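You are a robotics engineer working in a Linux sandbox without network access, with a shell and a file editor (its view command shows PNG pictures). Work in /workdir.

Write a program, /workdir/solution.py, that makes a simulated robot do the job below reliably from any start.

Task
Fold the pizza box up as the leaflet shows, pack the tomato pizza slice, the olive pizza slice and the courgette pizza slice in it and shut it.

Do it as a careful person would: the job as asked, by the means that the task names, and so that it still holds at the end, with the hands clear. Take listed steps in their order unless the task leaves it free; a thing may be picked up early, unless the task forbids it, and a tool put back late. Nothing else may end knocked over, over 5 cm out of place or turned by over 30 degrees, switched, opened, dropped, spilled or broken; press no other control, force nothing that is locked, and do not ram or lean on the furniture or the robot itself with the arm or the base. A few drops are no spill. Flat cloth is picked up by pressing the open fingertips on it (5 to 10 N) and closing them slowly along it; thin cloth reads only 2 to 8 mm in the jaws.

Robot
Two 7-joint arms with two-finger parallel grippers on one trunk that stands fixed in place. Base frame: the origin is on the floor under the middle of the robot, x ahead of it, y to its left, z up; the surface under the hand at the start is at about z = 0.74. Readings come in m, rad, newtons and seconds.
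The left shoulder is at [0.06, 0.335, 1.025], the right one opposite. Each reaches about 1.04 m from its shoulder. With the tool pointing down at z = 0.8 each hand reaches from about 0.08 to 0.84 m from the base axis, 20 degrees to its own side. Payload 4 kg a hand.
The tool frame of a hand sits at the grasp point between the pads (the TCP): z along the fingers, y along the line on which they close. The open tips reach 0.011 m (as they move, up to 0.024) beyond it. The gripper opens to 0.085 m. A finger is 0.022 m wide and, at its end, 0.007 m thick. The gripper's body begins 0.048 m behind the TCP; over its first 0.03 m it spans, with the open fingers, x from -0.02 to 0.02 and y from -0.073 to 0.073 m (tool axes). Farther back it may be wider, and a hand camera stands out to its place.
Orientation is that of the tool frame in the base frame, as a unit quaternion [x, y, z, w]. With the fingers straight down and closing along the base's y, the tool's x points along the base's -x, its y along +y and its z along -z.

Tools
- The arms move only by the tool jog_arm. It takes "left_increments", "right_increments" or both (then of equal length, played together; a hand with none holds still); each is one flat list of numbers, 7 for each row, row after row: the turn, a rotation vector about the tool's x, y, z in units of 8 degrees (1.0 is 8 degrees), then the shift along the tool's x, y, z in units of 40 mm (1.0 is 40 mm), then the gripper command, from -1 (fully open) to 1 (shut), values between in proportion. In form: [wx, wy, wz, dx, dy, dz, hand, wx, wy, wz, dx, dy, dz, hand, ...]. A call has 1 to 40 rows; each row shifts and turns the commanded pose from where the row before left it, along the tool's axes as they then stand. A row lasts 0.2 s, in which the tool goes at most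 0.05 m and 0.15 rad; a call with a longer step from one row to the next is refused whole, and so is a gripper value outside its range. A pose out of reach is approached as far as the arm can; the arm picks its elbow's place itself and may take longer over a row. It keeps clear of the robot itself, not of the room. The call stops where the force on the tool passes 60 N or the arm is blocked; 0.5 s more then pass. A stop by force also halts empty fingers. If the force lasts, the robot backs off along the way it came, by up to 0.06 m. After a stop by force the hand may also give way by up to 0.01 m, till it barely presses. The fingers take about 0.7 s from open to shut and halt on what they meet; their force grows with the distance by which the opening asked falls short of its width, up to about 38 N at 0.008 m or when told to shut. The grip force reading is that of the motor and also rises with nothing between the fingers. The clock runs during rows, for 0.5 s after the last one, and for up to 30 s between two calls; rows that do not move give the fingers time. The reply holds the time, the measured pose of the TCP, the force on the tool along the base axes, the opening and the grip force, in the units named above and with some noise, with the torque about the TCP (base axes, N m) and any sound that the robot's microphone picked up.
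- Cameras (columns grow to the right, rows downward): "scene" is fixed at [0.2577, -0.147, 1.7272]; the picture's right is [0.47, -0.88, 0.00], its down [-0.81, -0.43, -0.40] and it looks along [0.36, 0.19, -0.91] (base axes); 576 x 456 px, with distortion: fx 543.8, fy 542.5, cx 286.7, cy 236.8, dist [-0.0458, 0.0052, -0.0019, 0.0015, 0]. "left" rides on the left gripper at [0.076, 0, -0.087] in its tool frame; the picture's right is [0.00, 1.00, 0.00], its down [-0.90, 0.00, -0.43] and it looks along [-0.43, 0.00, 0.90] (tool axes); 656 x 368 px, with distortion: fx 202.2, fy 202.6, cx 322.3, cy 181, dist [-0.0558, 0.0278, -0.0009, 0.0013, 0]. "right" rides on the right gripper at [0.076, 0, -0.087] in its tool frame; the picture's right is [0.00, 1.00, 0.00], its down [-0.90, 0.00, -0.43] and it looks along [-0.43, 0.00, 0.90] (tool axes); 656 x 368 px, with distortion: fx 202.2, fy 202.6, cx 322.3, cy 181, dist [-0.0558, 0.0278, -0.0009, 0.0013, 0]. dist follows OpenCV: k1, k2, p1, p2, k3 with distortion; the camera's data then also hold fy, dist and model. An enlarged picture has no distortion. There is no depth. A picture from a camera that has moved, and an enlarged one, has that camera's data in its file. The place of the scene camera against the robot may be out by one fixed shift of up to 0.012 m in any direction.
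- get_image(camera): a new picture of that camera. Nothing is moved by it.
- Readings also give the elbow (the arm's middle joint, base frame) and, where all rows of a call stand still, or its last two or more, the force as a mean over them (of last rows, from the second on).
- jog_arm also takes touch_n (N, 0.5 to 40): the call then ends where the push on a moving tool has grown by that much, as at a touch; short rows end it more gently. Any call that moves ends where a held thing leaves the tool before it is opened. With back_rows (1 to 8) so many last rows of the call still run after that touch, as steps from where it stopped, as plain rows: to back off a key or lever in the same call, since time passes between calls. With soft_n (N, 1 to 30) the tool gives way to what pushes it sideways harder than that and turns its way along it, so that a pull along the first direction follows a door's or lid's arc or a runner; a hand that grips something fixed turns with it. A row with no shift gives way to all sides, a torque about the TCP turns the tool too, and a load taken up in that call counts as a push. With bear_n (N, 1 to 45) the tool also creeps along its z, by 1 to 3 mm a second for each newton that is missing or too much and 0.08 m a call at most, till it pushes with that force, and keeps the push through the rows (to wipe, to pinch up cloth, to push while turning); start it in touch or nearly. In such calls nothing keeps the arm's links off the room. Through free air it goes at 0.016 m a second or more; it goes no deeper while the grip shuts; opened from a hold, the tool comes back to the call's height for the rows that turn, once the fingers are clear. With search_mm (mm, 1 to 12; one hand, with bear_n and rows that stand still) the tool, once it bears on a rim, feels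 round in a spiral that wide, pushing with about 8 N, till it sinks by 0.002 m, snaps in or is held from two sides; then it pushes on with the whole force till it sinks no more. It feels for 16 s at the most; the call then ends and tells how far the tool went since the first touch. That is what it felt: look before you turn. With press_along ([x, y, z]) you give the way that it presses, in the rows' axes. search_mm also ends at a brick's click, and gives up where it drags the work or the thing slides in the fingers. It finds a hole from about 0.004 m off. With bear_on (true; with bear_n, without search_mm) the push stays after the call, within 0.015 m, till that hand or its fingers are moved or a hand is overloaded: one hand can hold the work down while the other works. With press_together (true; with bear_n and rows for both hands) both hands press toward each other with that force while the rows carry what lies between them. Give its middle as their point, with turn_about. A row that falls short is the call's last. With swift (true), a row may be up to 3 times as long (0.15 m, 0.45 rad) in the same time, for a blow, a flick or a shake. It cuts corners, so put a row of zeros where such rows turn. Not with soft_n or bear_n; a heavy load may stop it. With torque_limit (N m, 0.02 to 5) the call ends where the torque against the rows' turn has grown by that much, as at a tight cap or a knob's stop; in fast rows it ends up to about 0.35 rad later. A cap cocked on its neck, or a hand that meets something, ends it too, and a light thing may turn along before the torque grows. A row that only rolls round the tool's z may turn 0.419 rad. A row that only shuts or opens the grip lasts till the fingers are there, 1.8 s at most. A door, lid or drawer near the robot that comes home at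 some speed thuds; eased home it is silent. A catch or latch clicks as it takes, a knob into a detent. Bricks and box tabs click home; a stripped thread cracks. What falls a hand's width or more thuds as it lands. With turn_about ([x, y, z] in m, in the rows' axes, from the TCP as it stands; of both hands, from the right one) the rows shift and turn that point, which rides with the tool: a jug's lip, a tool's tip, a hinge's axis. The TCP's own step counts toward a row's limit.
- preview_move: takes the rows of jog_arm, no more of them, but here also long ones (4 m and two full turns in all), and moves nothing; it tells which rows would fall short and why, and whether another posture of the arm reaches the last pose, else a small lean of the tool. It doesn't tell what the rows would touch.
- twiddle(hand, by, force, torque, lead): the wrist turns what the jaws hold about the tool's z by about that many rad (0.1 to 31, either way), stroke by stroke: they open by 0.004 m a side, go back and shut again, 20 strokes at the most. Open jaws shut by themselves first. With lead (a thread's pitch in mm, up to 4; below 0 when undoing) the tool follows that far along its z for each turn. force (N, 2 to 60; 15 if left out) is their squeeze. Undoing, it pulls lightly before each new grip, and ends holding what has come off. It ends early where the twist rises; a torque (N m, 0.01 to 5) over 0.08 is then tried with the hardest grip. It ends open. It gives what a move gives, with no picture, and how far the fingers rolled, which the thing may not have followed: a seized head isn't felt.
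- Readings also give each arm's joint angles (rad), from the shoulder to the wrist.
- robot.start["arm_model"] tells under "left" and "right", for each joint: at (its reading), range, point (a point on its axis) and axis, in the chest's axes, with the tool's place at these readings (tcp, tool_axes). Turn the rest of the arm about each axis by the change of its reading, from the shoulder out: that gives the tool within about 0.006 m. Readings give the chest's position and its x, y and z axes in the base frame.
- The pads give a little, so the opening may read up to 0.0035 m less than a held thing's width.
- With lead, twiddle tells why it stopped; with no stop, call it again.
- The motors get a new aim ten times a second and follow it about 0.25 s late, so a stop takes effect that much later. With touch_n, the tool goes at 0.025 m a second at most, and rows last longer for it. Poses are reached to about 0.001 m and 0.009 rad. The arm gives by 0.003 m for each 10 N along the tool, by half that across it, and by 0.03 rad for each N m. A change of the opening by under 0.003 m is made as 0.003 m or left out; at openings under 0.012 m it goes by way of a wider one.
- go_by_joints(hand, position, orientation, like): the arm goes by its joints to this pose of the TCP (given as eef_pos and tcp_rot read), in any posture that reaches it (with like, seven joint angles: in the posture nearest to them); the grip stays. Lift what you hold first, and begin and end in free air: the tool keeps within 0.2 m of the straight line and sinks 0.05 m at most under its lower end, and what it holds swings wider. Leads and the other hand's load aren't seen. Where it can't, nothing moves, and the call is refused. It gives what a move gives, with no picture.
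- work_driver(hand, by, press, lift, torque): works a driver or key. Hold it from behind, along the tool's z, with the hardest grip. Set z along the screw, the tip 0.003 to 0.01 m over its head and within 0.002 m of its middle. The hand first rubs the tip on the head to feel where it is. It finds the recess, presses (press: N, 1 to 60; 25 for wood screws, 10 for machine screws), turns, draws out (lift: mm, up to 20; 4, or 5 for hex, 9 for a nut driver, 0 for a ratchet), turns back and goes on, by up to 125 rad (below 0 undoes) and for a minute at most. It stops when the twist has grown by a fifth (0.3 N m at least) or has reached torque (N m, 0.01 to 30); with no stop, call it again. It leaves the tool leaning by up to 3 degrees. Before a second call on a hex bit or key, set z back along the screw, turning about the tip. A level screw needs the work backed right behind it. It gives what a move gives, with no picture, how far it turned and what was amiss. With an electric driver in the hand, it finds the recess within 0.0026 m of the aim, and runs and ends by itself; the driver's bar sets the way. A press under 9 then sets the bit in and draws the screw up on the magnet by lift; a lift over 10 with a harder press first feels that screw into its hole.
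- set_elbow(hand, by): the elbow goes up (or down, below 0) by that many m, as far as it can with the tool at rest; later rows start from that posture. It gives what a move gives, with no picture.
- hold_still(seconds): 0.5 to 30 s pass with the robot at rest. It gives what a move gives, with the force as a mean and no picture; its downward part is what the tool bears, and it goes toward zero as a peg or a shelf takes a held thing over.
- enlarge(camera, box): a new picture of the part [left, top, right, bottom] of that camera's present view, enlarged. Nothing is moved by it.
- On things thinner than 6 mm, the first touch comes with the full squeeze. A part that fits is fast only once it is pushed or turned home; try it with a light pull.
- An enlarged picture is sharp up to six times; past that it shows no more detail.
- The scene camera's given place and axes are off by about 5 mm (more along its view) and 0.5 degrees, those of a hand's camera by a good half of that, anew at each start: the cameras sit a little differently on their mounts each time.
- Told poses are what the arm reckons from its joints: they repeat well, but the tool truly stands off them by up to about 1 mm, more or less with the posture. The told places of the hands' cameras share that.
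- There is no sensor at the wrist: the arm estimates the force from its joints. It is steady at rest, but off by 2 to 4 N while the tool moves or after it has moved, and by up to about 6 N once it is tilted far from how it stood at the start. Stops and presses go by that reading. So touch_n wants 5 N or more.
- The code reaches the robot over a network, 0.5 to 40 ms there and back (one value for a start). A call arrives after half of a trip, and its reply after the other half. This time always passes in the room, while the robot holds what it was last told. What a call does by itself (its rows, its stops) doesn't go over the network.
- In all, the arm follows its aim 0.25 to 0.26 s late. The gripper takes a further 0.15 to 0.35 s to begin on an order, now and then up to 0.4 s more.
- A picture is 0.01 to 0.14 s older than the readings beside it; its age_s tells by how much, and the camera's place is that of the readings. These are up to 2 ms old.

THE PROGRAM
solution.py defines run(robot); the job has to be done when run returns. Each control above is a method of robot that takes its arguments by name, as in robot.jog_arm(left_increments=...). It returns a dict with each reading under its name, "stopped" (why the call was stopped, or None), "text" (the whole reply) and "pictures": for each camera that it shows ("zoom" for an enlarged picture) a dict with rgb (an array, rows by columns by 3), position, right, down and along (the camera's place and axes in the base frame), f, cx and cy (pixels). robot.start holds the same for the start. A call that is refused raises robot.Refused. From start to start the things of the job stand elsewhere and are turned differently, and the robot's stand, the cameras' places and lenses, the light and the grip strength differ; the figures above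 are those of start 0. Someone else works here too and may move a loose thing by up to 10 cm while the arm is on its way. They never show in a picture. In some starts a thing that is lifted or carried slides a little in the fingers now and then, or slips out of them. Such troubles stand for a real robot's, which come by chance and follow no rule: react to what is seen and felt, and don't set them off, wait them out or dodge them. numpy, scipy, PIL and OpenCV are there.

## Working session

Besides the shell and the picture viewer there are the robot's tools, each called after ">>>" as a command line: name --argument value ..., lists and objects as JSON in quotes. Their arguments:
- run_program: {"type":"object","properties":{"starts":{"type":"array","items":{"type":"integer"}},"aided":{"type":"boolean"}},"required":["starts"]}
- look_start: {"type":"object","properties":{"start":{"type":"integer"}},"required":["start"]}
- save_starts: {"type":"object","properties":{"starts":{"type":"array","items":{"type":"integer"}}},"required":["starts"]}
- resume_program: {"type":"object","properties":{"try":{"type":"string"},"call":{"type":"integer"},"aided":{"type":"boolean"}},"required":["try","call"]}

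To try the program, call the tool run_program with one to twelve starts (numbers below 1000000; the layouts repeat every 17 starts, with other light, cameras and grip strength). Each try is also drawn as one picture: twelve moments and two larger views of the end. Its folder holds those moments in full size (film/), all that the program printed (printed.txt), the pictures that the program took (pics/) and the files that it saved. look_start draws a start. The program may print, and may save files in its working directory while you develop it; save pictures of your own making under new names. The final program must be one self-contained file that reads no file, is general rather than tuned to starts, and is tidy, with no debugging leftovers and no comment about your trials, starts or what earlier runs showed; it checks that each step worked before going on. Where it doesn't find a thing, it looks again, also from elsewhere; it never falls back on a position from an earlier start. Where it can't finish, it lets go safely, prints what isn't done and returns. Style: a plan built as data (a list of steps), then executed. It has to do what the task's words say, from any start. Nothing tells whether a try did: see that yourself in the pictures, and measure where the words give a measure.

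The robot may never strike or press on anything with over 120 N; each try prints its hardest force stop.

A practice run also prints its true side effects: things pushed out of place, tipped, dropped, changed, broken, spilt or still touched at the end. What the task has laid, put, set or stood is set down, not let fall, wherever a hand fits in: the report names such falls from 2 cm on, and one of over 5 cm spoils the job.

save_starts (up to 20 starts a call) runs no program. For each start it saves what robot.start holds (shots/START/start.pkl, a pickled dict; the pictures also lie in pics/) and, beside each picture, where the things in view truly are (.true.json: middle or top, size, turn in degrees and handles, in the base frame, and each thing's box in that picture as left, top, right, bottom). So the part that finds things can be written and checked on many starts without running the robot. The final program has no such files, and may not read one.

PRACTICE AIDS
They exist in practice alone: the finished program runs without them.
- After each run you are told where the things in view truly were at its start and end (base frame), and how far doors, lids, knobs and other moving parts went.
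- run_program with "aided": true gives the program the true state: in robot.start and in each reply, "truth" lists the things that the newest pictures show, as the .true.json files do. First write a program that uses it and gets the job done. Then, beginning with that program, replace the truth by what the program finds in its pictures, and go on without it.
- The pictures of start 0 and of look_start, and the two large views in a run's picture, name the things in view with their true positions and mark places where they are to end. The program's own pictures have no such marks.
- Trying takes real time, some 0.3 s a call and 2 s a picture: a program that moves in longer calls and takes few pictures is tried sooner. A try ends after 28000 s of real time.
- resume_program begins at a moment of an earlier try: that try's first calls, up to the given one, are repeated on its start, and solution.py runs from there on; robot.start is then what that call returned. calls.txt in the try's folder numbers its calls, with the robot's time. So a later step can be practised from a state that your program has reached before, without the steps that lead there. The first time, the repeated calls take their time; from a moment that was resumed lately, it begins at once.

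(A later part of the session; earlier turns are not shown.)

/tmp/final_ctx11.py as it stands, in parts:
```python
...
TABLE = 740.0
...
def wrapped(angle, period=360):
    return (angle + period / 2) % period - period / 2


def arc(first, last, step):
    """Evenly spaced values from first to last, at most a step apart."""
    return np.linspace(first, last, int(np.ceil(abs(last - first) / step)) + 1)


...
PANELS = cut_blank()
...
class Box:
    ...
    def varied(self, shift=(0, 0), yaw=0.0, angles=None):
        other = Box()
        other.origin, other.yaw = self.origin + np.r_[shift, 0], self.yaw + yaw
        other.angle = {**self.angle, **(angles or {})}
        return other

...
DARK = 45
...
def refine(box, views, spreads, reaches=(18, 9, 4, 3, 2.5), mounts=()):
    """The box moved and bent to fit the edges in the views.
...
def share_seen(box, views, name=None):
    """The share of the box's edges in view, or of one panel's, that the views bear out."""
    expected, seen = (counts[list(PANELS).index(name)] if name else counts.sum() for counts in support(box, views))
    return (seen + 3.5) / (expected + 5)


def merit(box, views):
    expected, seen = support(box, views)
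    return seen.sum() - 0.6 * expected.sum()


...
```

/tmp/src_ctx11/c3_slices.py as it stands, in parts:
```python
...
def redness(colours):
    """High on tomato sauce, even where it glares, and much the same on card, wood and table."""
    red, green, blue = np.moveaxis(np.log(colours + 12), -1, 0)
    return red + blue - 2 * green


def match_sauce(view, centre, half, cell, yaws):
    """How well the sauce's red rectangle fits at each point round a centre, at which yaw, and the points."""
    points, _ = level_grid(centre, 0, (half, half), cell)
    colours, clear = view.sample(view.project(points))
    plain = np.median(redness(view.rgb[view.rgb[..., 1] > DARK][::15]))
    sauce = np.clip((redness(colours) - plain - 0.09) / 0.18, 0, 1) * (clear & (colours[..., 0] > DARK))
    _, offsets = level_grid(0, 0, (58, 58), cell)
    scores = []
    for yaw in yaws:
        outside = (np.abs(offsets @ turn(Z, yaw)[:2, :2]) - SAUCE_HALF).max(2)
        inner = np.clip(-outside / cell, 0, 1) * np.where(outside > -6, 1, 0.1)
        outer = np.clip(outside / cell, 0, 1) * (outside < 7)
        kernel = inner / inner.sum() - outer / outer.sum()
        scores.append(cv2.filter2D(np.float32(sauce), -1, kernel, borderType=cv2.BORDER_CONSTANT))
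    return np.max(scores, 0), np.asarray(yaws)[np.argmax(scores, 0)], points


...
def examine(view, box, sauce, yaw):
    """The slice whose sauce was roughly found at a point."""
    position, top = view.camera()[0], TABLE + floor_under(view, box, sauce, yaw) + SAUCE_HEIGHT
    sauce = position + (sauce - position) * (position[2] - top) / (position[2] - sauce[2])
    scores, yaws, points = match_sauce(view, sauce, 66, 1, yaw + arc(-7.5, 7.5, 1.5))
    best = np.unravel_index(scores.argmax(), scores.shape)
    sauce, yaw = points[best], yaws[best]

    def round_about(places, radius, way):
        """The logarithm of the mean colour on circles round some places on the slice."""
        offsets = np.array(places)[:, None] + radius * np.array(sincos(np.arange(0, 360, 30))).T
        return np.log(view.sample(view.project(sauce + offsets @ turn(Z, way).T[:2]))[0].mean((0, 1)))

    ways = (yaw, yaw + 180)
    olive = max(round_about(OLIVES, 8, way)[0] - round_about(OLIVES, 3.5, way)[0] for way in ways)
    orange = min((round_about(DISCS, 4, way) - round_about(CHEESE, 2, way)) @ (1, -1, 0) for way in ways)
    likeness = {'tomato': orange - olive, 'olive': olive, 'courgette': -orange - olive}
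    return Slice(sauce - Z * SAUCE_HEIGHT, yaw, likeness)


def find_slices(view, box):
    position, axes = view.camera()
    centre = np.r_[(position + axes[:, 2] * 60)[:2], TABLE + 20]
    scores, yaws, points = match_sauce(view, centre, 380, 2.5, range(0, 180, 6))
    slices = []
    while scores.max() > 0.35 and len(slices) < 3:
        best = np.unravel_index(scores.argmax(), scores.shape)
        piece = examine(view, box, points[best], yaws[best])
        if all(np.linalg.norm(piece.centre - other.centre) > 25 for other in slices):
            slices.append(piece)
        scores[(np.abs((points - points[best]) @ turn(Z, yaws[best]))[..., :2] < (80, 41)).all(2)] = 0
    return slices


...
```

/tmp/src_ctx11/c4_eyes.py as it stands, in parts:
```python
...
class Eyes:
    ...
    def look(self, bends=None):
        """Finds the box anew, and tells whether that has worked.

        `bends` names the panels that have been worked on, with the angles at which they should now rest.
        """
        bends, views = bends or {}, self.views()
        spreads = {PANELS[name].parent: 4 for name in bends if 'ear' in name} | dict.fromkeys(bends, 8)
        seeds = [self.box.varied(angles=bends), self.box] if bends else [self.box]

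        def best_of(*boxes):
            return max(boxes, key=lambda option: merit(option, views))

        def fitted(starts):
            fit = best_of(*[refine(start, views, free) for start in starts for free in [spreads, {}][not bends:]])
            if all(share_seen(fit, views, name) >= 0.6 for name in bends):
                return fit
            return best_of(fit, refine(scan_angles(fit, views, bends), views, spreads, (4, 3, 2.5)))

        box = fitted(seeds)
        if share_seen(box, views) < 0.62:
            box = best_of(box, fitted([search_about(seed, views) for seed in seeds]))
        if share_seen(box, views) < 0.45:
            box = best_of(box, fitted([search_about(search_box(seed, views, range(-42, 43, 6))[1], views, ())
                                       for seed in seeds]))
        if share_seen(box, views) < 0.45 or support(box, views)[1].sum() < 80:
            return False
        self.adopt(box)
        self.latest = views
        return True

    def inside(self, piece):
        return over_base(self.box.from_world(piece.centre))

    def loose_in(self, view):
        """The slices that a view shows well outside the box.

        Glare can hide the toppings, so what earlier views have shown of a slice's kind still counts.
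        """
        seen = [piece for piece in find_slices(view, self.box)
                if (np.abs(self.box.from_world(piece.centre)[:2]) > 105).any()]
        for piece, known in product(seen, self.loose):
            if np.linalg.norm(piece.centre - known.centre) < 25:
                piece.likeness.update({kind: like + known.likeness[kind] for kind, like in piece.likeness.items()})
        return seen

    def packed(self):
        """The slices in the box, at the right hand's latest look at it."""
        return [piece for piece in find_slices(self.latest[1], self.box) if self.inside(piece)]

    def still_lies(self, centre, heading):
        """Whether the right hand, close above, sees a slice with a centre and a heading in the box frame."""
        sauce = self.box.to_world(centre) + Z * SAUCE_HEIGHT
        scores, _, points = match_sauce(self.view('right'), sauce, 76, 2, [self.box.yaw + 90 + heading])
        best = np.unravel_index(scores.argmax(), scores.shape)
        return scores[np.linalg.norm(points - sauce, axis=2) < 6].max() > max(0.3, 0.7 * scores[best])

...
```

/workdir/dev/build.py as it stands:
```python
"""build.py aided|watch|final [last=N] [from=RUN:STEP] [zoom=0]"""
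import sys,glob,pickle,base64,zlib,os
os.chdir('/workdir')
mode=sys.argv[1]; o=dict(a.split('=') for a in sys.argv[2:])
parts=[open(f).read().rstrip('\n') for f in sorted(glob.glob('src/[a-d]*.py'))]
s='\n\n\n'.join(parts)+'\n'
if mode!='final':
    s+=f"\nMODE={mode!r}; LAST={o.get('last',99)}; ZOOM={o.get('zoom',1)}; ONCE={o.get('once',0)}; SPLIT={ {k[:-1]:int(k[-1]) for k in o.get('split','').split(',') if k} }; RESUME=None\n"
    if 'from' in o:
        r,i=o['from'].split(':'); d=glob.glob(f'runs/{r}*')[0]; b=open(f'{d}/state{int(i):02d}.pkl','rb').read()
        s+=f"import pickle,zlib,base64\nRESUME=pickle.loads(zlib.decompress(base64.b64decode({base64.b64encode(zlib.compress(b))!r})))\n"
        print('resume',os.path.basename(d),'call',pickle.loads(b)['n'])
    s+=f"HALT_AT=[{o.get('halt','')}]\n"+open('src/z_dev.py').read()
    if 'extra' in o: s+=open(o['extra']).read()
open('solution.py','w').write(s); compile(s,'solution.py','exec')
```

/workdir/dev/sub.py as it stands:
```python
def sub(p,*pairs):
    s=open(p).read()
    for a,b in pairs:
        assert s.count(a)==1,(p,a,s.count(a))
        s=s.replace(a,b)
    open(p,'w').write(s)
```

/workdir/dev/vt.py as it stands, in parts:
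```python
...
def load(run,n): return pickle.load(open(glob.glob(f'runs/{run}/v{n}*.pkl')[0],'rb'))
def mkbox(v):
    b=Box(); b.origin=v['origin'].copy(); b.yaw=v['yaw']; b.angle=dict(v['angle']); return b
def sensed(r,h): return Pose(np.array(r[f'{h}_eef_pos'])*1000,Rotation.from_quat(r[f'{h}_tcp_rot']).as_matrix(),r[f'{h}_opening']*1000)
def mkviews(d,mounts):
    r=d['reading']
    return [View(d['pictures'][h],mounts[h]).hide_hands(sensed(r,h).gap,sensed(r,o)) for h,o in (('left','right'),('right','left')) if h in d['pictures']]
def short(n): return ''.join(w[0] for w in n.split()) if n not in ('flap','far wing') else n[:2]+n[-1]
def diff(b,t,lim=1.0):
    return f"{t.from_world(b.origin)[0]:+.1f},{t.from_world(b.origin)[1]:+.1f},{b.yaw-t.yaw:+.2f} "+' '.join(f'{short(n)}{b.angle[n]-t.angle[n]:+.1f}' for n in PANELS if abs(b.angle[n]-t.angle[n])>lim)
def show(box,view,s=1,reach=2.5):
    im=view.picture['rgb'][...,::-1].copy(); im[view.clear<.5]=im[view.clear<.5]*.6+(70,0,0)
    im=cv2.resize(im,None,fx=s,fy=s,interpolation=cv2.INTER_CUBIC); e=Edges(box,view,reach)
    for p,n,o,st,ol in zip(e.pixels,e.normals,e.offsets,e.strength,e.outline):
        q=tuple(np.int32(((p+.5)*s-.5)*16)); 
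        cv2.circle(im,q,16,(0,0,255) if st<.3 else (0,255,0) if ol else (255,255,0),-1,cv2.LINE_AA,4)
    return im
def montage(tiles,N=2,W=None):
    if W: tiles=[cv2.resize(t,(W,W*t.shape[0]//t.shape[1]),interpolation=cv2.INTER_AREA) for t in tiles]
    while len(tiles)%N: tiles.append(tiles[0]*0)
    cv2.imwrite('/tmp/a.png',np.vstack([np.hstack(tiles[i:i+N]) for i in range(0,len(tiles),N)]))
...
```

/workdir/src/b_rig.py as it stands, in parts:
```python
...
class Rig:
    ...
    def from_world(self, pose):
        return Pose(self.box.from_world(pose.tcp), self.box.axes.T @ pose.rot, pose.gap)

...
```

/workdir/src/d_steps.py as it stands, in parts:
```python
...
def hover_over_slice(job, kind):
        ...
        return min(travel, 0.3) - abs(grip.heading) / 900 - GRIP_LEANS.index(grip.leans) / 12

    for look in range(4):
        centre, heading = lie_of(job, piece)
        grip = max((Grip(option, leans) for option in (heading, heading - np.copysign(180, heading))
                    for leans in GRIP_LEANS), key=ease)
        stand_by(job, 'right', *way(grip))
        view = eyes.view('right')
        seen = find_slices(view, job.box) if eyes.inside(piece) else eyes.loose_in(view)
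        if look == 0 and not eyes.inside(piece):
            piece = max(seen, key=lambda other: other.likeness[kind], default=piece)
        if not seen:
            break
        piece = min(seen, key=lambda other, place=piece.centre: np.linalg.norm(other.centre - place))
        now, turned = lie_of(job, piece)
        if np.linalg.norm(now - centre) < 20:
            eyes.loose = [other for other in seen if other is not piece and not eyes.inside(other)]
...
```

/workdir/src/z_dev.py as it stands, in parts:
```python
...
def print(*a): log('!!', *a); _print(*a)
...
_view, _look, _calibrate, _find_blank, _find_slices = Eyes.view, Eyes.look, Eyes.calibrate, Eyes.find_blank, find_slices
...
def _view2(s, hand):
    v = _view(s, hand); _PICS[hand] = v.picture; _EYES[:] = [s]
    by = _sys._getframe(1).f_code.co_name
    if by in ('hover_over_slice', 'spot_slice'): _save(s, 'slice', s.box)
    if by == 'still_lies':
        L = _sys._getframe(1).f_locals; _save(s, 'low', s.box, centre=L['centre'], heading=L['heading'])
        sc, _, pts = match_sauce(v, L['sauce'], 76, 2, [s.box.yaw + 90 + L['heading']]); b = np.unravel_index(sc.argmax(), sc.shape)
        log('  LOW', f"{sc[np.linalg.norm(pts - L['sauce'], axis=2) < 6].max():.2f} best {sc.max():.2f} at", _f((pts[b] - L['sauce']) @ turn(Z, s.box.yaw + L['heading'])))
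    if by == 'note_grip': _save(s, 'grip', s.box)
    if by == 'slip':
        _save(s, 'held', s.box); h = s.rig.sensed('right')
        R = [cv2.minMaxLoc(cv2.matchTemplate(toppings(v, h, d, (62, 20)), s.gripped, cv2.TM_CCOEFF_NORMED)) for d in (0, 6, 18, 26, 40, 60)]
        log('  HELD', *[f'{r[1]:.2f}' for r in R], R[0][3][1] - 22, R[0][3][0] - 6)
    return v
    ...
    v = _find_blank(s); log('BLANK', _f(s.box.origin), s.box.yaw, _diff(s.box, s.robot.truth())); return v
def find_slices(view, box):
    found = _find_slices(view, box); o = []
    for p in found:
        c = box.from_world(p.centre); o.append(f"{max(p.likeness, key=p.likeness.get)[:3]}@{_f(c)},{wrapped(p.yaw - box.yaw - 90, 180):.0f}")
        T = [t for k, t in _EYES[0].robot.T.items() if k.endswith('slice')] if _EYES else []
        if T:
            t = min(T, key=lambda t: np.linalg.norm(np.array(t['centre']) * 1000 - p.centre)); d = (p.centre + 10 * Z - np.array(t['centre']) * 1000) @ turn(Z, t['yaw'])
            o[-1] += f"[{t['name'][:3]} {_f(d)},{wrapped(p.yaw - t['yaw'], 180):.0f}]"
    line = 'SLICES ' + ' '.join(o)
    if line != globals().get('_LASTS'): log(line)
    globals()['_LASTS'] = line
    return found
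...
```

View /tmp/a.png

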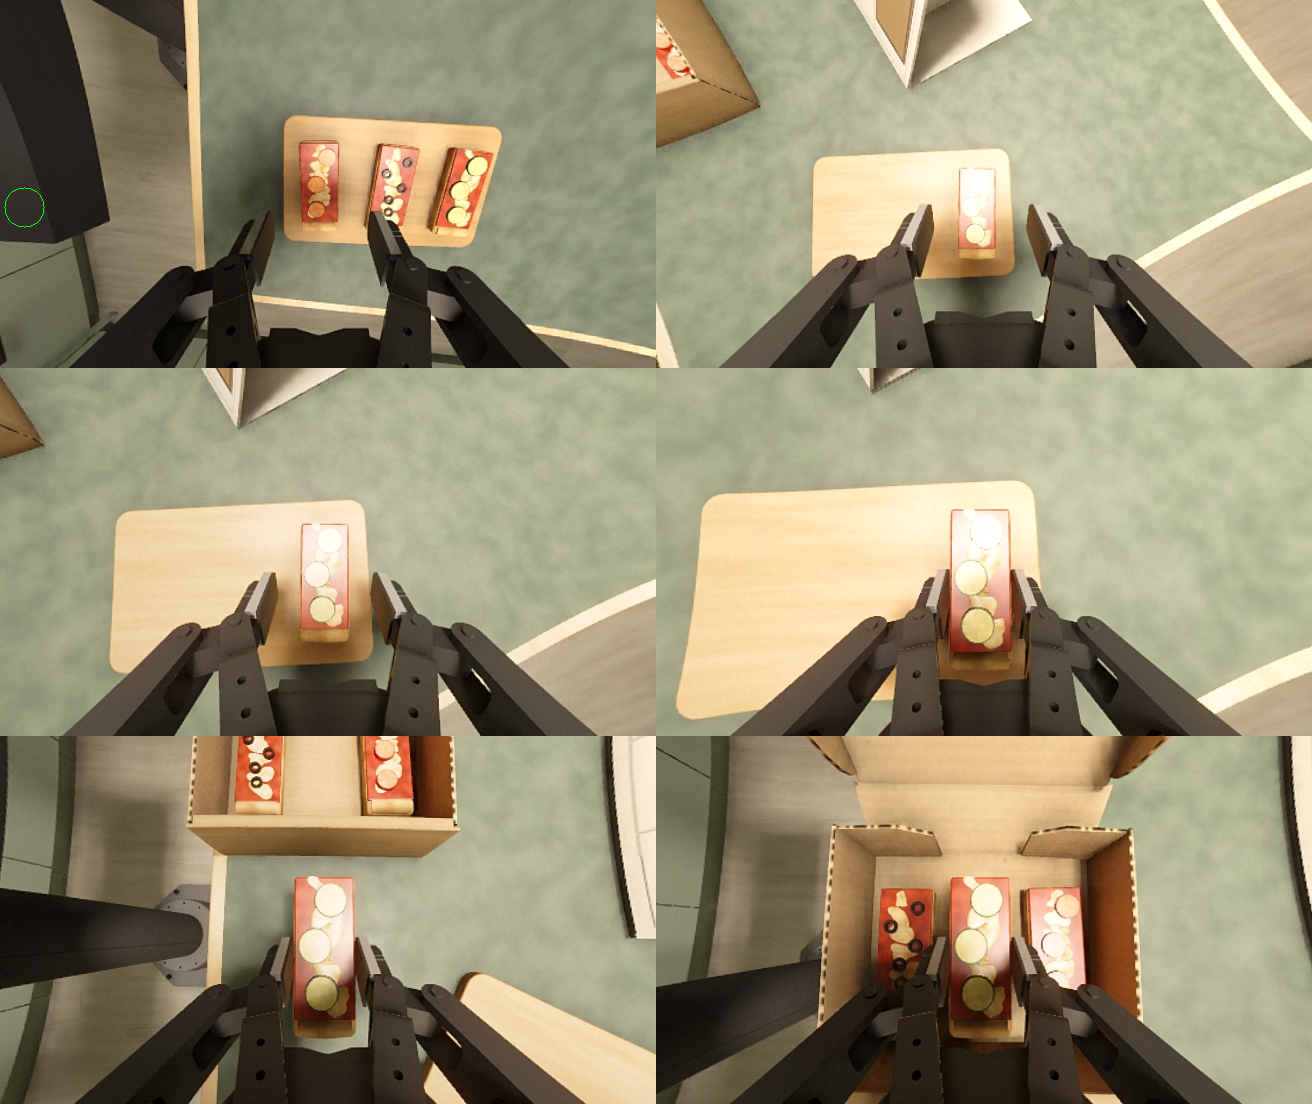

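```bash
cd /workdir; rm -rf /tmp/src_ctx12; cp -r src /tmp/src_ctx12; cat > /tmp/e.py <<'EOF'
exec(open('/workdir/dev/sub.py').read())
sub('src/c3_slices.py',
('''def match_sauce(view, centre, half, cell, yaws):
    """How well the sauce's red rectangle fits at each point round a centre, at which yaw, and the points."""
''','''def match_sauce(view, centre, half, cell, yaws, expected=None):
    """How well the sauce's red rectangle fits at each point round a centre, at which yaw, and the points.

    Glare can turn sauce white, so white counts too, but only near a point where a slice is `expected`.
    """
'''),
('''    sauce = np.clip((redness(colours) - plain - 0.09) / 0.18, 0, 1) * (clear & (colours[..., 0] > DARK))
''','''    sauce = (redness(colours) - plain - 0.09) / 0.18
    if expected is not None:
        sauce = np.maximum(sauce, (colours.min(2) - 235) / 40 * (np.linalg.norm(points - expected, axis=2) < 100))
    sauce = np.clip(sauce, 0, 1) * (clear & (colours[..., 0] > DARK))
'''),
('yaw + arc(-7.5, 7.5, 1.5))','yaw + arc(-7.5, 7.5, 1.5), sauce)'),
('def find_slices(view, box):','def find_slices(view, box, expected=None):'),
('range(0, 180, 6))','range(0, 180, 6), expected)'))
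sub('src/c4_eyes.py',
('''    def loose_in(self, view):
        """The slices that a view shows well outside the box.
''','''    def loose_in(self, view, expected=None):
        """The slices that a view shows on the table, well outside the box.
'''),
('''        seen = [piece for piece in find_slices(view, self.box)
                if (np.abs(self.box.from_world(piece.centre)[:2]) > 105).any()]
''','''        seen = [piece for piece in find_slices(view, self.box, expected)
                if piece.centre[0] > self.table.edge - 40 and np.abs(self.box.from_world(piece.centre)[:2]).max() > 105]
'''),
('find_slices(self.latest[1], self.box) if','find_slices(self.latest[1], self.box, self.box.origin) if'),
("[self.box.yaw + 90 + heading])","[self.box.yaw + 90 + heading], sauce)"))
sub('src/d_steps.py',
("find_slices(view, job.box) if eyes.inside(piece) else eyes.loose_in(view)","find_slices(view, job.box, piece.centre) if eyes.inside(piece) else eyes.loose_in(view, piece.centre)"))
sub('src/z_dev.py',
("def find_slices(view, box):\n    found = _find_slices(view, box)","def find_slices(view, box, *a):\n    found = _find_slices(view, box, *a)"),
("[s.box.yaw + 90 + L['heading']]); b","[s.box.yaw + 90 + L['heading']], L['sauce']); b"))
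EOF
python3 /tmp/e.py; awk 'length>120' src/[a-d]*.py; grep -n "find_slices\|loose_in" dev/mock*.py
cat > dev/gl5.py <<'EOF'
exec(open('/workdir/dev/vt.py').read())
from multiprocessing import Pool
cv2.setNumThreads(1)
OLD={}; exec('\n'.join(open(f).read() for f in sorted(glob.glob('/tmp/src_ctx12/[a-d]*.py'))),OLD)
def one(f):
    d=pickle.load(open(f,'rb'))
    if d['tag']=='look' and (d['after']['angle']['back wall']<20 or d['after']['angle']['lid']>60): return None
    b=mkbox(d['after']); v=mkviews(d,d['mounts'])[-1]
    old=OLD['find_slices'](v,b)
    if d['tag']=='look': e=b.origin
    else:
        p=sensed(d['reading'],'right').tip; e=np.r_[p[:2],TABLE+12]
    new=find_slices(v,b,e)
    T=[(k[:3],np.array(t['centre'])*1000,t['yaw']) for k,t in d['things'].items() if k.endswith('slice')]
    return f,[tuple(p) for p in old],[tuple(p) for p in new],T
if __name__=='__main__':
    F=[f for r in ('063','068','069','070','072','081') for t in ('look','slice') for f in glob.glob(f'runs/{r}_*/v*_{t}.pkl')]
    with Pool(2) as p: R=[r for r in p.map(one,F,8) if r]
    print(len(R)); n=0
    for f,old,new,T in R:
        ch=len(old)!=len(new)
        for c,y,l in new:
            if not old: continue
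            o=min(old,key=lambda o:np.linalg.norm(o[0]-c))
            if np.linalg.norm(o[0]-c)>1.5 or abs(wrapped(o[1]-y,180))>1.6 or max(l,key=l.get)!=max(o[2],key=o[2].get): ch=True
        if ch:
            n+=1; print(f[5:])
            for tag,S in (('old',old),('new',new)): print('   ',tag,*[f'{max(l,key=l.get)[:3]}@{c[0]:.0f},{c[1]:.0f},{c[2]:.0f},{y:.0f}' for c,y,l in sorted(S,key=lambda s:s[0][0])])
            if T: print('    tru',*[f'{k}@{c[0]:.0f},{c[1]:.0f},{y%180:.0f}' for k,c,y in sorted(T,key=lambda s:s[1][0])])
    print(n)
EOF
time python3 dev/gl5.py
```

```text
dev/mock.py:63:def find_slices(view,box): return list(M.slices.values())
304
072_start2018/v270_slice.pkl
    old oli@657,-294,752,176 oli@661,-215,752,177 tom@662,-135,752,2
    new cou@658,-294,752,176 oli@661,-215,752,177 tom@662,-135,752,2
    tru cou@653,-291,175 oli@656,-213,175 tom@658,-135,1
081_start3010/v419_look.pkl
    old oli@503,173,743,90
    new oli@503,173,743,90 tom@583,176,743,88
    tru oli@505,166,91 tom@582,168,90 cou@821,-167,61
081_start3010/v436_look.pkl
    old oli@504,173,743,90 oli@583,175,743,90
    new oli@504,173,743,90 tom@583,176,743,90
    tru oli@505,166,91 tom@582,168,90 cou@821,-167,61
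081_start3010/v452_slice.pkl
    old tom@822,-163,752,62
    new oli@822,-164,752,62
    tru oli@487,166,90 tom@601,168,92 cou@821,-167,61
4
real	1m13.683s
user	2m21.467s
sys	0m2.058s
```

```bash
cd /workdir; sed -i 's/def find_slices(view,box): return/def find_slices(view,box,expected=None): return/' dev/mock.py; sed -n '/^== 3 /,/^== 4 /p' runs/081_start3010/log.txt | cut -c1-200; cat > dev/bi.py <<'EOF'
exec(open('/workdir/dev/vt.py').read())
d=load('081_start3010','077'); vs=mkviews(d,d['mounts']); t=mkbox(d['truth']); a=mkbox(d['after']); b=mkbox(d['belief'])
bends=d['bends']; spreads = {PANELS[name].parent: 4 for name in bends if 'ear' in name} | dict.fromkeys(bends, 8)
for nm,s in (('bent',b.varied(angles=bends)),('was',b),('truth',t)):
    for free in (spreads,{}):
        f=refine(s,vs,free); print(nm,len(free),round(merit(f,vs),1),[round(share_seen(f,vs,n),2) for n in bends],diff(f,t))
montage([show(x,v) for x in (t,a) for v in vs],2)
EOF
python3 dev/bi.py
```

```text
== 3 fold the far side up (call 107)
108 214s fold_side:1299 go_b L | 
109 219s fold_side:1299 go_b L | 
110 220s fold_side:1299 L | 
111 222s hold_down:1170 go_b R | @=541,169,0
112 225s hold_down:1170 go_b R | 
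113 226s hold_down:1170 R | @=541,169,1
114 228s hold_down:1170 R | 
116 LOOK  0.1s 580:0.74 moved 0.4,0.2,-0.1 ERR -0.2,-0.1,-0.1 nfe+43
117 229s hold_down:1172 R | 
118 231s hold_down:1172 R e3,3,16 F1,-2,21 | 
120 LOOK  0.1s 502:0.77 moved -0.2,-0.4,-0.1 ERR -0.4,-0.7,-0.2 nfe+43
121 233s fold_side:1301 L | 
122 235s lift_edge:1201 L | @=542,169,1
123 237s lift_edge:1203 L e8,1,10 F10,-0,5 R e-1,5,15 F-3,-1,21 | 
124 243s lift_edge:1204 L e8,1,8 F9,-0,5 o30.1/0.7 R e-1,4,15 F-4,-2,21 | fs=49 @=541,169,1
125 246s lift_edge:1209 L R e3,3,16 F0,-2,21 | fs=16
126 249s fold_over:1227 L e2,0,2 F5,-2,0 | fs=82
127 252s fold_over:1228 L e5,0,10 F6,-2,8 | fs=142 ffe=-14 fbe=-14
128 253s fold_over:1232 L e5,0,13 F3,-0,15 | fs=148 ffe=-30 fbe=-30
129 260s fold_over:1234 hold | fs=158 ffe=-70 fbe=-70
130 264s fold_over:1235 L | fs=93 ffe=-38 fbe=-38
131 265s fold_over:1236 L | 
132 268s fold_side:1303 L | 
134 LOOK  0.3s 633:0.74 moved -1.6,0.7,0.2 fs=89.8(116:0.78) ffe=-38.5(32:0.84) fbe=-36.8(32:0.81) ERR -1.4,-0.3,-0.3 nfe+43 fs-3
== 4 fold the far back ear in (call 134)
bent 4 49.4 [np.float64(0.63), np.float64(0.28), np.float64(0.6)] +0.3,-0.4,-0.02 ns-2.0
bent 0 50.6 [np.float64(0.63), np.float64(0.3), np.float64(0.64)] +0.0,-0.5,-0.08 
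was 4 58.5 [np.float64(0.95), np.float64(0.43), np.float64(0.34)] +0.7,-0.8,+0.08 ns-97.6 nfe+44.7 nbe+43.1
was 0 45.8 [np.float64(0.74), np.float64(0.38), np.float64(0.33)] +1.7,-0.3,+0.33 ns-93.8 nfe+39.9 nbe+39.9
truth 4 49.6 [np.float64(0.63), np.float64(0.29), np.float64(0.61)] +0.3,-0.4,-0.03 ns-2.0
truth 0 48.1 [np.float64(0.57), np.float64(0.31), np.float64(0.68)] +0.2,-0.6,-0.04 
```

View /tmp/a.png

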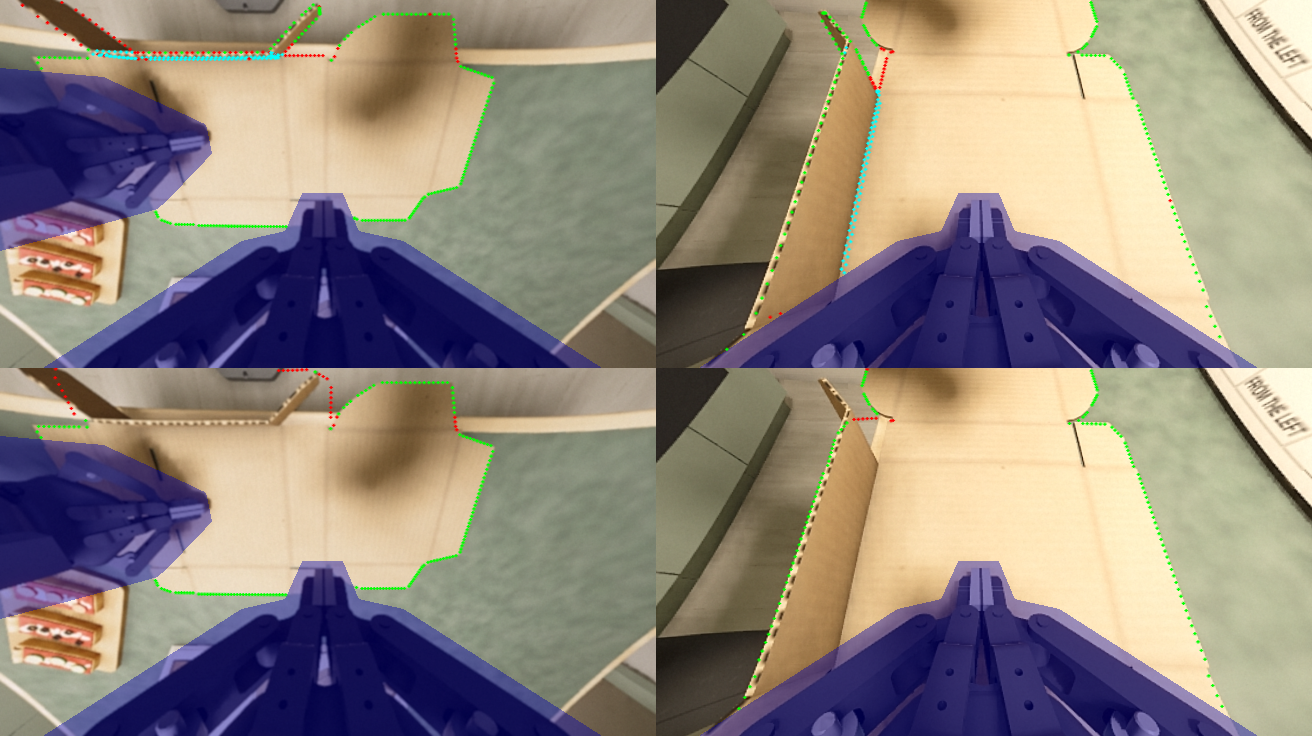

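```bash
cd /workdir; cat > dev/bi2.py <<'EOF'
exec(open('/workdir/dev/vt.py').read())
from multiprocessing import Pool
cv2.setNumThreads(1)
def gap(d,bends):
    vs=mkviews(d,d['mounts']); b=mkbox(d['belief']); spreads = {PANELS[name].parent: 4 for name in bends if 'ear' in name} | dict.fromkeys(bends, 8)
    n0=next(iter(bends)); out=[]
    for s in (b.varied(angles=bends),b):
        F=[refine(s,vs,free) for free in (spreads,{})]; M=[merit(f,vs) for f in F]; i=int(np.argmax(M)); out.append((M[i],F[i].angle[n0],min(share_seen(F[i],vs,n) for n in bends)))
    return out
def one(run):
    fs=sorted(glob.glob(run+'/v*_look.pkl')); R=[]; prev=None
    for f in fs:
        d=pickle.load(open(f,'rb'))
        if d.get('bends'):
            n0=next(iter(d['bends']))
            if abs(d['belief']['angle'][n0]-d['bends'][n0])>12:
                R.append((n0,'post',f,gap(d,d['bends']),d['after']['angle'][n0]))
                if prev and not prev[1].get('bends'): R.append((n0,'pre',prev[0],gap(prev[1],d['bends']),prev[1]['after']['angle'][n0]))
        prev=(f,d)
    return R
if __name__=='__main__':
    runs=[r for k in ('063','068','070','081','080') for r in glob.glob(f'runs/{k}_*')]
    with Pool(2) as p: R=[o for r in p.map(one,runs,1) for o in r]
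    pickle.dump(R,open('/tmp/bi2.pkl','wb'))
    for n in dict.fromkeys(r[0] for r in R):
        for w in ('post','pre'):
            A=sorted((r[3][0][0]-r[3][1][0],r[2][5:-9]) for r in R if r[0]==n and r[1]==w and abs(r[3][0][1]-r[3][1][1])>10)
            if not A: continue
            if w=='pre': A=A[::-1]
            print(f'{n:16s}{w:5s}{len(A):3d}',' '.join(f'{a:.0f}' for a,_ in A[:5]),'med',round(A[len(A)//2][0]),A[0][1])
EOF
time python3 dev/bi2.py
```

```text
near side       post  32 -8 36 38 38 40 med 68 081_start3010/v077
near side       pre   31 -92 -96 -97 -97 -97 med -104 068_start2010/v043
far side        post  31 51 62 62 63 63 med 75 081_start3010/v134
far side        pre    1 -124 med -124 081_start3010/v120
far back ear    post  31 36 38 38 39 40 med 44 070_start2026/v070
near back ear   post  31 47 47 51 51 51 med 55 070_start2024/v088
near front ear  post  31 0 29 30 34 35 med 42 081_start3010/v175
near front ear  pre   31 -28 -29 -30 -31 -31 med -38 070_start2028/v098
far front ear   post  31 31 34 35 35 36 med 41 063_start25/v103
inner wall      post  23 4 13 13 15 15 med 20 081_start3010/v213
inner wall      pre    1 -45 med -45 070_start2026/v137
front wall      post  31 160 165 166 166 167 med 185 070_start2029/v158
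near wing       post  31 22 36 43 44 44 med 50 081_start3010/v275
near wing       pre   31 -43 -51 -52 -59 -59 med -66 070_start2029/v176
far wing        post  31 45 48 50 52 52 med 57 068_start2006/v223
far wing        pre   31 -77 -79 -80 -82 -83 med -86 081_start3010/v289
flap            post  31 36 37 38 38 38 med 42 068_start2006/v235
lid             post   1 52 med 52 068_start2010/v249
lid             pre   19 -65 -83 -86 -94 -97 med -107 081_start2033/v296
back wall       post  64 96 118 121 129 152 med 197 068_start2010/v268
back wall       pre   33 13 -30 -145 -152 -155 med -184 068_start2010/v277
real	1m35.086s
user	3m0.911s
sys	0m1.663s
```

```bash
cd /workdir; cat > /tmp/e.py <<'EOF'
exec(open('/workdir/dev/sub.py').read())
sub('src/c4_eyes.py',
('''        def best_of(*boxes):
            return max(boxes, key=lambda option: merit(option, views))
''','''        def as_meant(option):
            return all(abs(option.angle[name] - angle) < 15 for name, angle in bends.items())

        def best_of(*boxes):
            return max(boxes, key=lambda option: merit(option, views) + 15 * as_meant(option))
'''),
('''        `bends` names the panels that have been worked on, with the angles at which they should now rest.
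''','''        `bends` names the panels that have been worked on, with the angles at which they should now rest.
        Where the views leave it in doubt, these angles win.
'''))
EOF
python3 /tmp/e.py; cat > dev/bi3.py <<'EOF'
exec(open('/workdir/dev/vt.py').read())
from multiprocessing import Pool
cv2.setNumThreads(1)
OLD={}; exec('\n'.join(open(f).read() for f in sorted(glob.glob('/tmp/src_ctx12/[a-d]*.py'))),OLD)
def go(E,d,bends):
    e=E(None,None,mkbox(d['belief'])); e.views=lambda: mkviews(d,d['mounts']); ok=e.look(bends); return ok,e.box
def one(run):
    fs=sorted(glob.glob(run+'/v*_look.pkl')); R=[]; prev=None; n=0
    for f in fs:
        d=pickle.load(open(f,'rb'))
        if d.get('bends'):
            for w,(g,x) in [('post',(f,d))]+([('pre',prev)] if prev and not prev[1].get('bends') and PRE else []):
                (o,a),(p,b)=go(OLD['Eyes'],x,d['bends']),go(Eyes,x,d['bends']); n+=1
                if o!=p or max(abs(a.angle[k]-b.angle[k]) for k in PANELS)>1.5 or np.linalg.norm(a.origin-b.origin)>1:
                    print(w,g[5:],o,p,*[f"{short(k)} {a.angle[k]:.0f}->{b.angle[k]:.0f}"+(f"(T{x['truth']['angle'][k]:.0f})" if x['truth'] else '') for k in d['bends']],flush=True)
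        prev=(f,d)
    return n
PRE=1
if __name__=='__main__':
    runs=[r for k in ('063','081','071','068') for r in glob.glob(f'runs/{k}_*')]
    with Pool(2) as p: print(sum(p.map(one,runs,1)))
EOF
time timeout 560 python3 dev/bi3.py
```

```text
post 081_start3010/v077_look.pkl True True ns -4->93(T94) nfe 5->-40(T-40) nbe 3->-40(T-40)
post 068_start2009/v374_look.pkl True True bw 85->88 l 93->93 flp 112->87
post 068_start2008/v371_look.pkl True True bw 86->88 l 94->93 flp 52->87
pre 068_start2010/v298_look.pkl True True bw 13->35 l 36->16
post 068_start2010/v427_look.pkl True True bw 85->85 l 92->92 flp 135->87
436
real	4m41.222s
user	9m6.556s
sys	0m1.582s
```

```bash
cd /workdir; awk 'length>120' src/[a-d]*.py; timeout 500 python3 dev/mock.py 0 1 10 2>&1 | tail -12; python3 dev/build.py final; wc -l solution.py; python3 -m pyflakes solution.py 2>&1 | head; cp solution.py /tmp/final_ctx12.py; grep -n "open(\|pickle\|truth" solution.py
```

```text
 [14:56] [15:72] [17:74]   82 (10, 0) 0.2s   76 (10, 0) 0.2s   76 (10, 0) 0.2s0 258 calls 
 [14:58] [15:72] [17:74]   -23 (10, 0) 0.2s   -29 (10, 0) 0.2s   -30 (20, 0) 0.2s1 258 calls 
 [12:78] [15:72] [17:74]   7 (10, 0) 0.2s   1 (10, 0) 0.2s   0 (10, 0) 0.2s10 252 calls 
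1883 solution.py
python3.13: No module named pyflakes
```

>>> run_program --starts '[2042,2043,2044,2045,2046,2047,2048,2049,2050,2051,2052,2053]'

```text
start 2042: the program ran to its end; ended at 771 s after 382 calls; force stops 0; side effects: none; picture: runs/082_start2042/film.png
truly, at the start (base frame, m): pizza box middle [0.499, 0.014, 0.741], turned -8.0 degrees; tomato pizza slice middle [0.682, -0.265, 0.762], turned 130.0 degrees; pizza box inside top [0.499, 0.016, 0.743], turned -8.0 degrees; olive pizza slice middle [0.619, -0.312, 0.762], turned 124.0 degrees; courgette pizza slice middle [0.556, -0.358, 0.762], turned 123.0 degrees; pizza box back wall middle [0.513, 0.121, 0.741], turned to -0.0 degrees (shut 90.0, open 0.0); pizza box lid middle [0.527, 0.222, 0.741], turned to 0.0 degrees (shut 90.0, open 0.0); pizza box right back ear middle [0.629, 0.104, 0.741], turned to 0.0 degrees (shut 90.0, open 0.0); pizza board middle [0.619, -0.312, 0.746], turned 127.0 degrees; pizza box left back ear middle [0.397, 0.136, 0.741], turned to 0.0 degrees (shut 90.0, open 0.0); pizza box right lid wing middle [0.633, 0.211, 0.741], turned to 0.0 degrees (shut 90.0, open 0.0); pizza box left lid wing middle [0.422, 0.239, 0.741], turned to 0.0 degrees (shut 90.0, open 0.0); pizza box right side middle [0.615, -0.001, 0.741], turned to 0.0 degrees (shut 90.0, open 0.0); pizza box left side middle [0.383, 0.03, 0.741], turned to 0.0 degrees (shut 90.0, open 0.0); pizza box lid flap middle [0.54, 0.318, 0.741], turned to 0.0 degrees (shut 90.0, open 0.0); pizza box inner wall middle [0.477, -0.149, 0.741], turned to -0.0 degrees (shut 90.0, open 0.0)
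truly, at the end (base frame, m): pizza box wall top middle [0.513, 0.039, 0.792], turned to 93.2 degrees (shut 90.0, open 0.0); pizza box back wall middle [0.514, 0.2, 0.767], turned to 87.5 degrees (shut 90.0, open 0.0); pizza box lid middle [0.513, 0.124, 0.793], turned to 92.4 degrees (shut 90.0, open 0.0); pizza box front wall middle [0.513, 0.035, 0.767], turned to 89.5 degrees (shut 90.0, open 0.0); pizza box lid flap middle [0.513, 0.047, 0.771], turned to 87.2 degrees (shut 90.0, open 0.0); pizza box inner wall middle [0.513, 0.043, 0.767], turned to 86.0 degrees (shut 90.0, open 0.0); pizza box right lid wing middle [0.599, 0.121, 0.773], turned to 93.3 degrees (shut 90.0, open 0.0); pizza box left lid wing middle [0.427, 0.121, 0.773], turned to 93.2 degrees (shut 90.0, open 0.0); pizza box right side middle [0.605, 0.117, 0.767], turned to 90.3 degrees (shut 90.0, open 0.0); pizza box left side middle [0.422, 0.117, 0.767], turned to 90.0 degrees (shut 90.0, open 0.0); pizza board middle [0.619, -0.312, 0.746], turned 127.0 degrees; box leaflet middle [0.828, 0.087, 0.873], turned -101.0 degrees
truly, parts that move: pizza box back wall turns from 90 (shut) to 0 (open) degrees: -0 at the start, -0.3 to 90.5 on the way, 87.5 at the end; pizza box lid turns from 90 (shut) to 0 (open) degrees: 0 at the start, 0 to 92.4 on the way, 92.4 at the end; pizza box right back ear turns from 90 (shut) to 0 (open) degrees: 0 at the start, -69.2 to 171.9 on the way, 89.5 at the end; pizza box left back ear turns from 90 (shut) to 0 (open) degrees: 0 at the start, -70.9 to 172 on the way, 89.5 at the end; pizza box right lid wing turns from 90 (shut) to 0 (open) degrees: 0 at the start, 0 to 158 on the way, 93.3 at the end; pizza box left lid wing turns from 90 (shut) to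 0 (open) degrees: 0 at the start, 0 to 157.7 on the way, 93.2 at the end; pizza box right side turns from 90 (shut) to 0 (open) degrees: 0 at the start, 0 to 158 on the way, 90.3 at the end; pizza box left side turns from 90 (shut) to 0 (open) degrees: 0 at the start, 0 to 158.5 on the way, 90 at the end

start 2043: the program ran to its end; ended at 745 s after 382 calls; force stops 0; side effects: none; picture: runs/082_start2043/film.png
truly, at the start (base frame, m): pizza box middle [0.494, 0.222, 0.741], turned 25.0 degrees; tomato pizza slice middle [0.466, -0.178, 0.762], turned -35.0 degrees; pizza box inside top [0.493, 0.224, 0.743], turned 25.0 degrees; olive pizza slice middle [0.513, -0.116, 0.762], turned -41.0 degrees; courgette pizza slice middle [0.561, -0.054, 0.762], turned -41.0 degrees; pizza box back wall middle [0.449, 0.32, 0.741], turned to -0.0 degrees (shut 90.0, open 0.0); pizza board middle [0.513, -0.116, 0.746], turned -38.0 degrees; pizza box left back ear middle [0.343, 0.271, 0.741], turned to 0.0 degrees (shut 90.0, open 0.0); pizza box right back ear middle [0.556, 0.368, 0.741], turned to 0.0 degrees (shut 90.0, open 0.0); pizza box left side middle [0.387, 0.174, 0.741], turned to 0.0 degrees (shut 90.0, open 0.0); pizza box right side middle [0.6, 0.271, 0.741], turned to -0.0 degrees (shut 90.0, open 0.0); pizza box lid middle [0.407, 0.413, 0.741], turned to -0.0 degrees (shut 90.0, open 0.0); pizza box front wall middle [0.538, 0.125, 0.741], turned to -0.0 degrees (shut 90.0, open 0.0); pizza box left lid wing middle [0.308, 0.371, 0.741], turned to 0.0 degrees (shut 90.0, open 0.0); pizza box right lid wing middle [0.502, 0.46, 0.741], turned to 0.0 degrees (shut 90.0, open 0.0); pizza box wall top middle [0.55, 0.099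, 0.741], turned to -0.0 degrees (shut 90.0, open 0.0)
truly, at the end (base frame, m): pizza box wall top middle [0.521, 0.087, 0.792], turned to 92.9 degrees (shut 90.0, open 0.0); pizza box back wall middle [0.519, 0.248, 0.767], turned to 87.5 degrees (shut 90.0, open 0.0); pizza box lid middle [0.52, 0.173, 0.792], turned to 92.5 degrees (shut 90.0, open 0.0); pizza box front wall middle [0.521, 0.084, 0.767], turned to 89.5 degrees (shut 90.0, open 0.0); pizza box lid flap middle [0.521, 0.095, 0.771], turned to 87.1 degrees (shut 90.0, open 0.0); pizza box inner wall middle [0.521, 0.091, 0.767], turned to 86.3 degrees (shut 90.0, open 0.0); pizza board middle [0.513, -0.116, 0.746], turned -38.0 degrees; pizza box right lid wing middle [0.606, 0.171, 0.773], turned to 92.4 degrees (shut 90.0, open 0.0); pizza box left lid wing middle [0.434, 0.168, 0.773], turned to 92.7 degrees (shut 90.0, open 0.0); pizza box right side middle [0.611, 0.167, 0.767], turned to 90.8 degrees (shut 90.0, open 0.0); pizza box left side middle [0.428, 0.164, 0.767], turned to 89.9 degrees (shut 90.0, open 0.0); box leaflet middle [0.812, 0.267, 0.873], turned -89.0 degrees
truly, parts that move: pizza box back wall turns from 90 (shut) to 0 (open) degrees: -0 at the start, -0.3 to 90.5 on the way, 87.5 at the end; pizza box left back ear turns from 90 (shut) to 0 (open) degrees: 0 at the start, -71.3 to 171.9 on the way, 89.5 at the end; pizza box right back ear turns from 90 (shut) to 0 (open) degrees: 0 at the start, -68.6 to 171.5 on the way, 89.5 at the end; pizza box left side turns from 90 (shut) to 0 (open) degrees: 0 at the start, 0 to 158.7 on the way, 89.9 at the end; pizza box right side turns from 90 (shut) to 0 (open) degrees: -0 at the start, -0 to 157.8 on the way,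 90.8 at the end; pizza box lid turns from 90 (shut) to 0 (open) degrees: -0 at the start, -0 to 92.5 on the way, 92.5 at the end; pizza box front wall turns from 90 (shut) to 0 (open) degrees: -0 at the start, -0 to 90.7 on the way, 89.5 at the end; pizza box left lid wing turns from 90 (shut) to 0 (open) degrees: 0 at the start, 0 to 157.2 on the way, 92.7 at the end

start 2044: the program ran to its end; ended at 742 s after 382 calls; force stops 0; side effects: none; picture: runs/082_start2044/film.png
truly, at the start (base frame, m): pizza box middle [0.591, 0.157, 0.741], turned -9.0 degrees; tomato pizza slice middle [0.511, -0.263, 0.762], turned -49.0 degrees; pizza box inside top [0.591, 0.159, 0.743], turned -9.0 degrees; olive pizza slice middle [0.572, -0.216, 0.762], turned -55.0 degrees; courgette pizza slice middle [0.634, -0.168, 0.762], turned -56.0 degrees; pizza box left side middle [0.475, 0.176, 0.741], turned to 0.0 degrees (shut 90.0, open 0.0); pizza box left back ear middle [0.492, 0.281, 0.741], turned to 0.0 degrees (shut 90.0, open 0.0); pizza box back wall middle [0.608, 0.263, 0.741], turned to -0.0 degrees (shut 90.0, open 0.0); pizza box left front ear middle [0.458, 0.069, 0.741], turned to -0.0 degrees (shut 90.0, open 0.0); pizza box front wall middle [0.574, 0.051, 0.741], turned to -0.0 degrees (shut 90.0, open 0.0); pizza box wall top middle [0.569, 0.023, 0.741], turned to -0.0 degrees (shut 90.0, open 0.0); pizza box left lid wing middle [0.519, 0.384, 0.741], turned to 0.0 degrees (shut 90.0, open 0.0); pizza box inner wall middle [0.565, -0.005, 0.741], turned to -0.0 degrees (shut 90.0, open 0.0); pizza box right side middle [0.706, 0.139, 0.741], turned to 0.0 degrees (shut 90.0, open 0.0); pizza box lid middle [0.624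, 0.364, 0.741], turned to 0.0 degrees (shut 90.0, open 0.0); pizza box right back ear middle [0.723, 0.244, 0.741], turned to 0.0 degrees (shut 90.0, open 0.0)
truly, at the end (base frame, m): pizza box middle [0.517, 0.144, 0.741], turned 1.0 degrees; pizza box wall top middle [0.518, 0.066, 0.792], turned to 93.2 degrees (shut 90.0, open 0.0); pizza box back wall middle [0.516, 0.227, 0.767], turned to 87.5 degrees (shut 90.0, open 0.0); pizza box lid middle [0.517, 0.151, 0.792], turned to 92.5 degrees (shut 90.0, open 0.0); pizza box front wall middle [0.518, 0.062, 0.767], turned to 89.5 degrees (shut 90.0, open 0.0); pizza box lid flap middle [0.518, 0.074, 0.771], turned to 87.2 degrees (shut 90.0, open 0.0); pizza box inner wall middle [0.518, 0.069, 0.767], turned to 86.0 degrees (shut 90.0, open 0.0); pizza box left lid wing middle [0.431, 0.147, 0.773], turned to 93.6 degrees (shut 90.0, open 0.0); pizza box right lid wing middle [0.603, 0.149, 0.773], turned to 92.6 degrees (shut 90.0, open 0.0); pizza box left side middle [0.425, 0.143, 0.767], turned to 89.8 degrees (shut 90.0, open 0.0); pizza box right side middle [0.608, 0.145, 0.767], turned to 90.4 degrees (shut 90.0, open 0.0); pizza board middle [0.572, -0.216, 0.746], turned -53.0 degrees; box leaflet middle [0.886, 0.095, 0.873], turned -93.0 degrees
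truly, parts that move: pizza box left side turns from 90 (shut) to 0 (open) degrees: 0 at the start, 0 to 158.9 on the way, 89.8 at the end; pizza box left back ear turns from 90 (shut) to 0 (open) degrees: 0 at the start, -72.3 to 172 on the way, 89.5 at the end; pizza box back wall turns from 90 (shut) to 0 (open) degrees: -0 at the start, -0.2 to 90.5 on the way, 87.5 at the end; pizza box left front ear turns from 90 (shut) to 0 (open) degrees: -0 at the start, -72.3 to 168.4 on the way, 89.6 at the end; pizza box front wall turns from 90 (shut) to 0 (open) degrees: -0 at the start, -0.1 to 90.7 on the way, 89.5 at the end; pizza box wall top turns from 90 (shut) to 0 (open) degrees: -0 at the start, -0 to 95 on the way, 93.2 at the end; pizza box left lid wing turns from 90 (shut) to 0 (open) degrees: 0 at the start, 0 to 158.5 on the way, 93.6 at the end; pizza box inner wall turns from 90 (shut) to 0 (open) degrees: -0 at the start, -0 to 135.6 on the way, 86 at the end

start 2045: the program ran to its end; ended at 760 s after 383 calls; force stops 0; side effects: none; picture: runs/082_start2045/film.png
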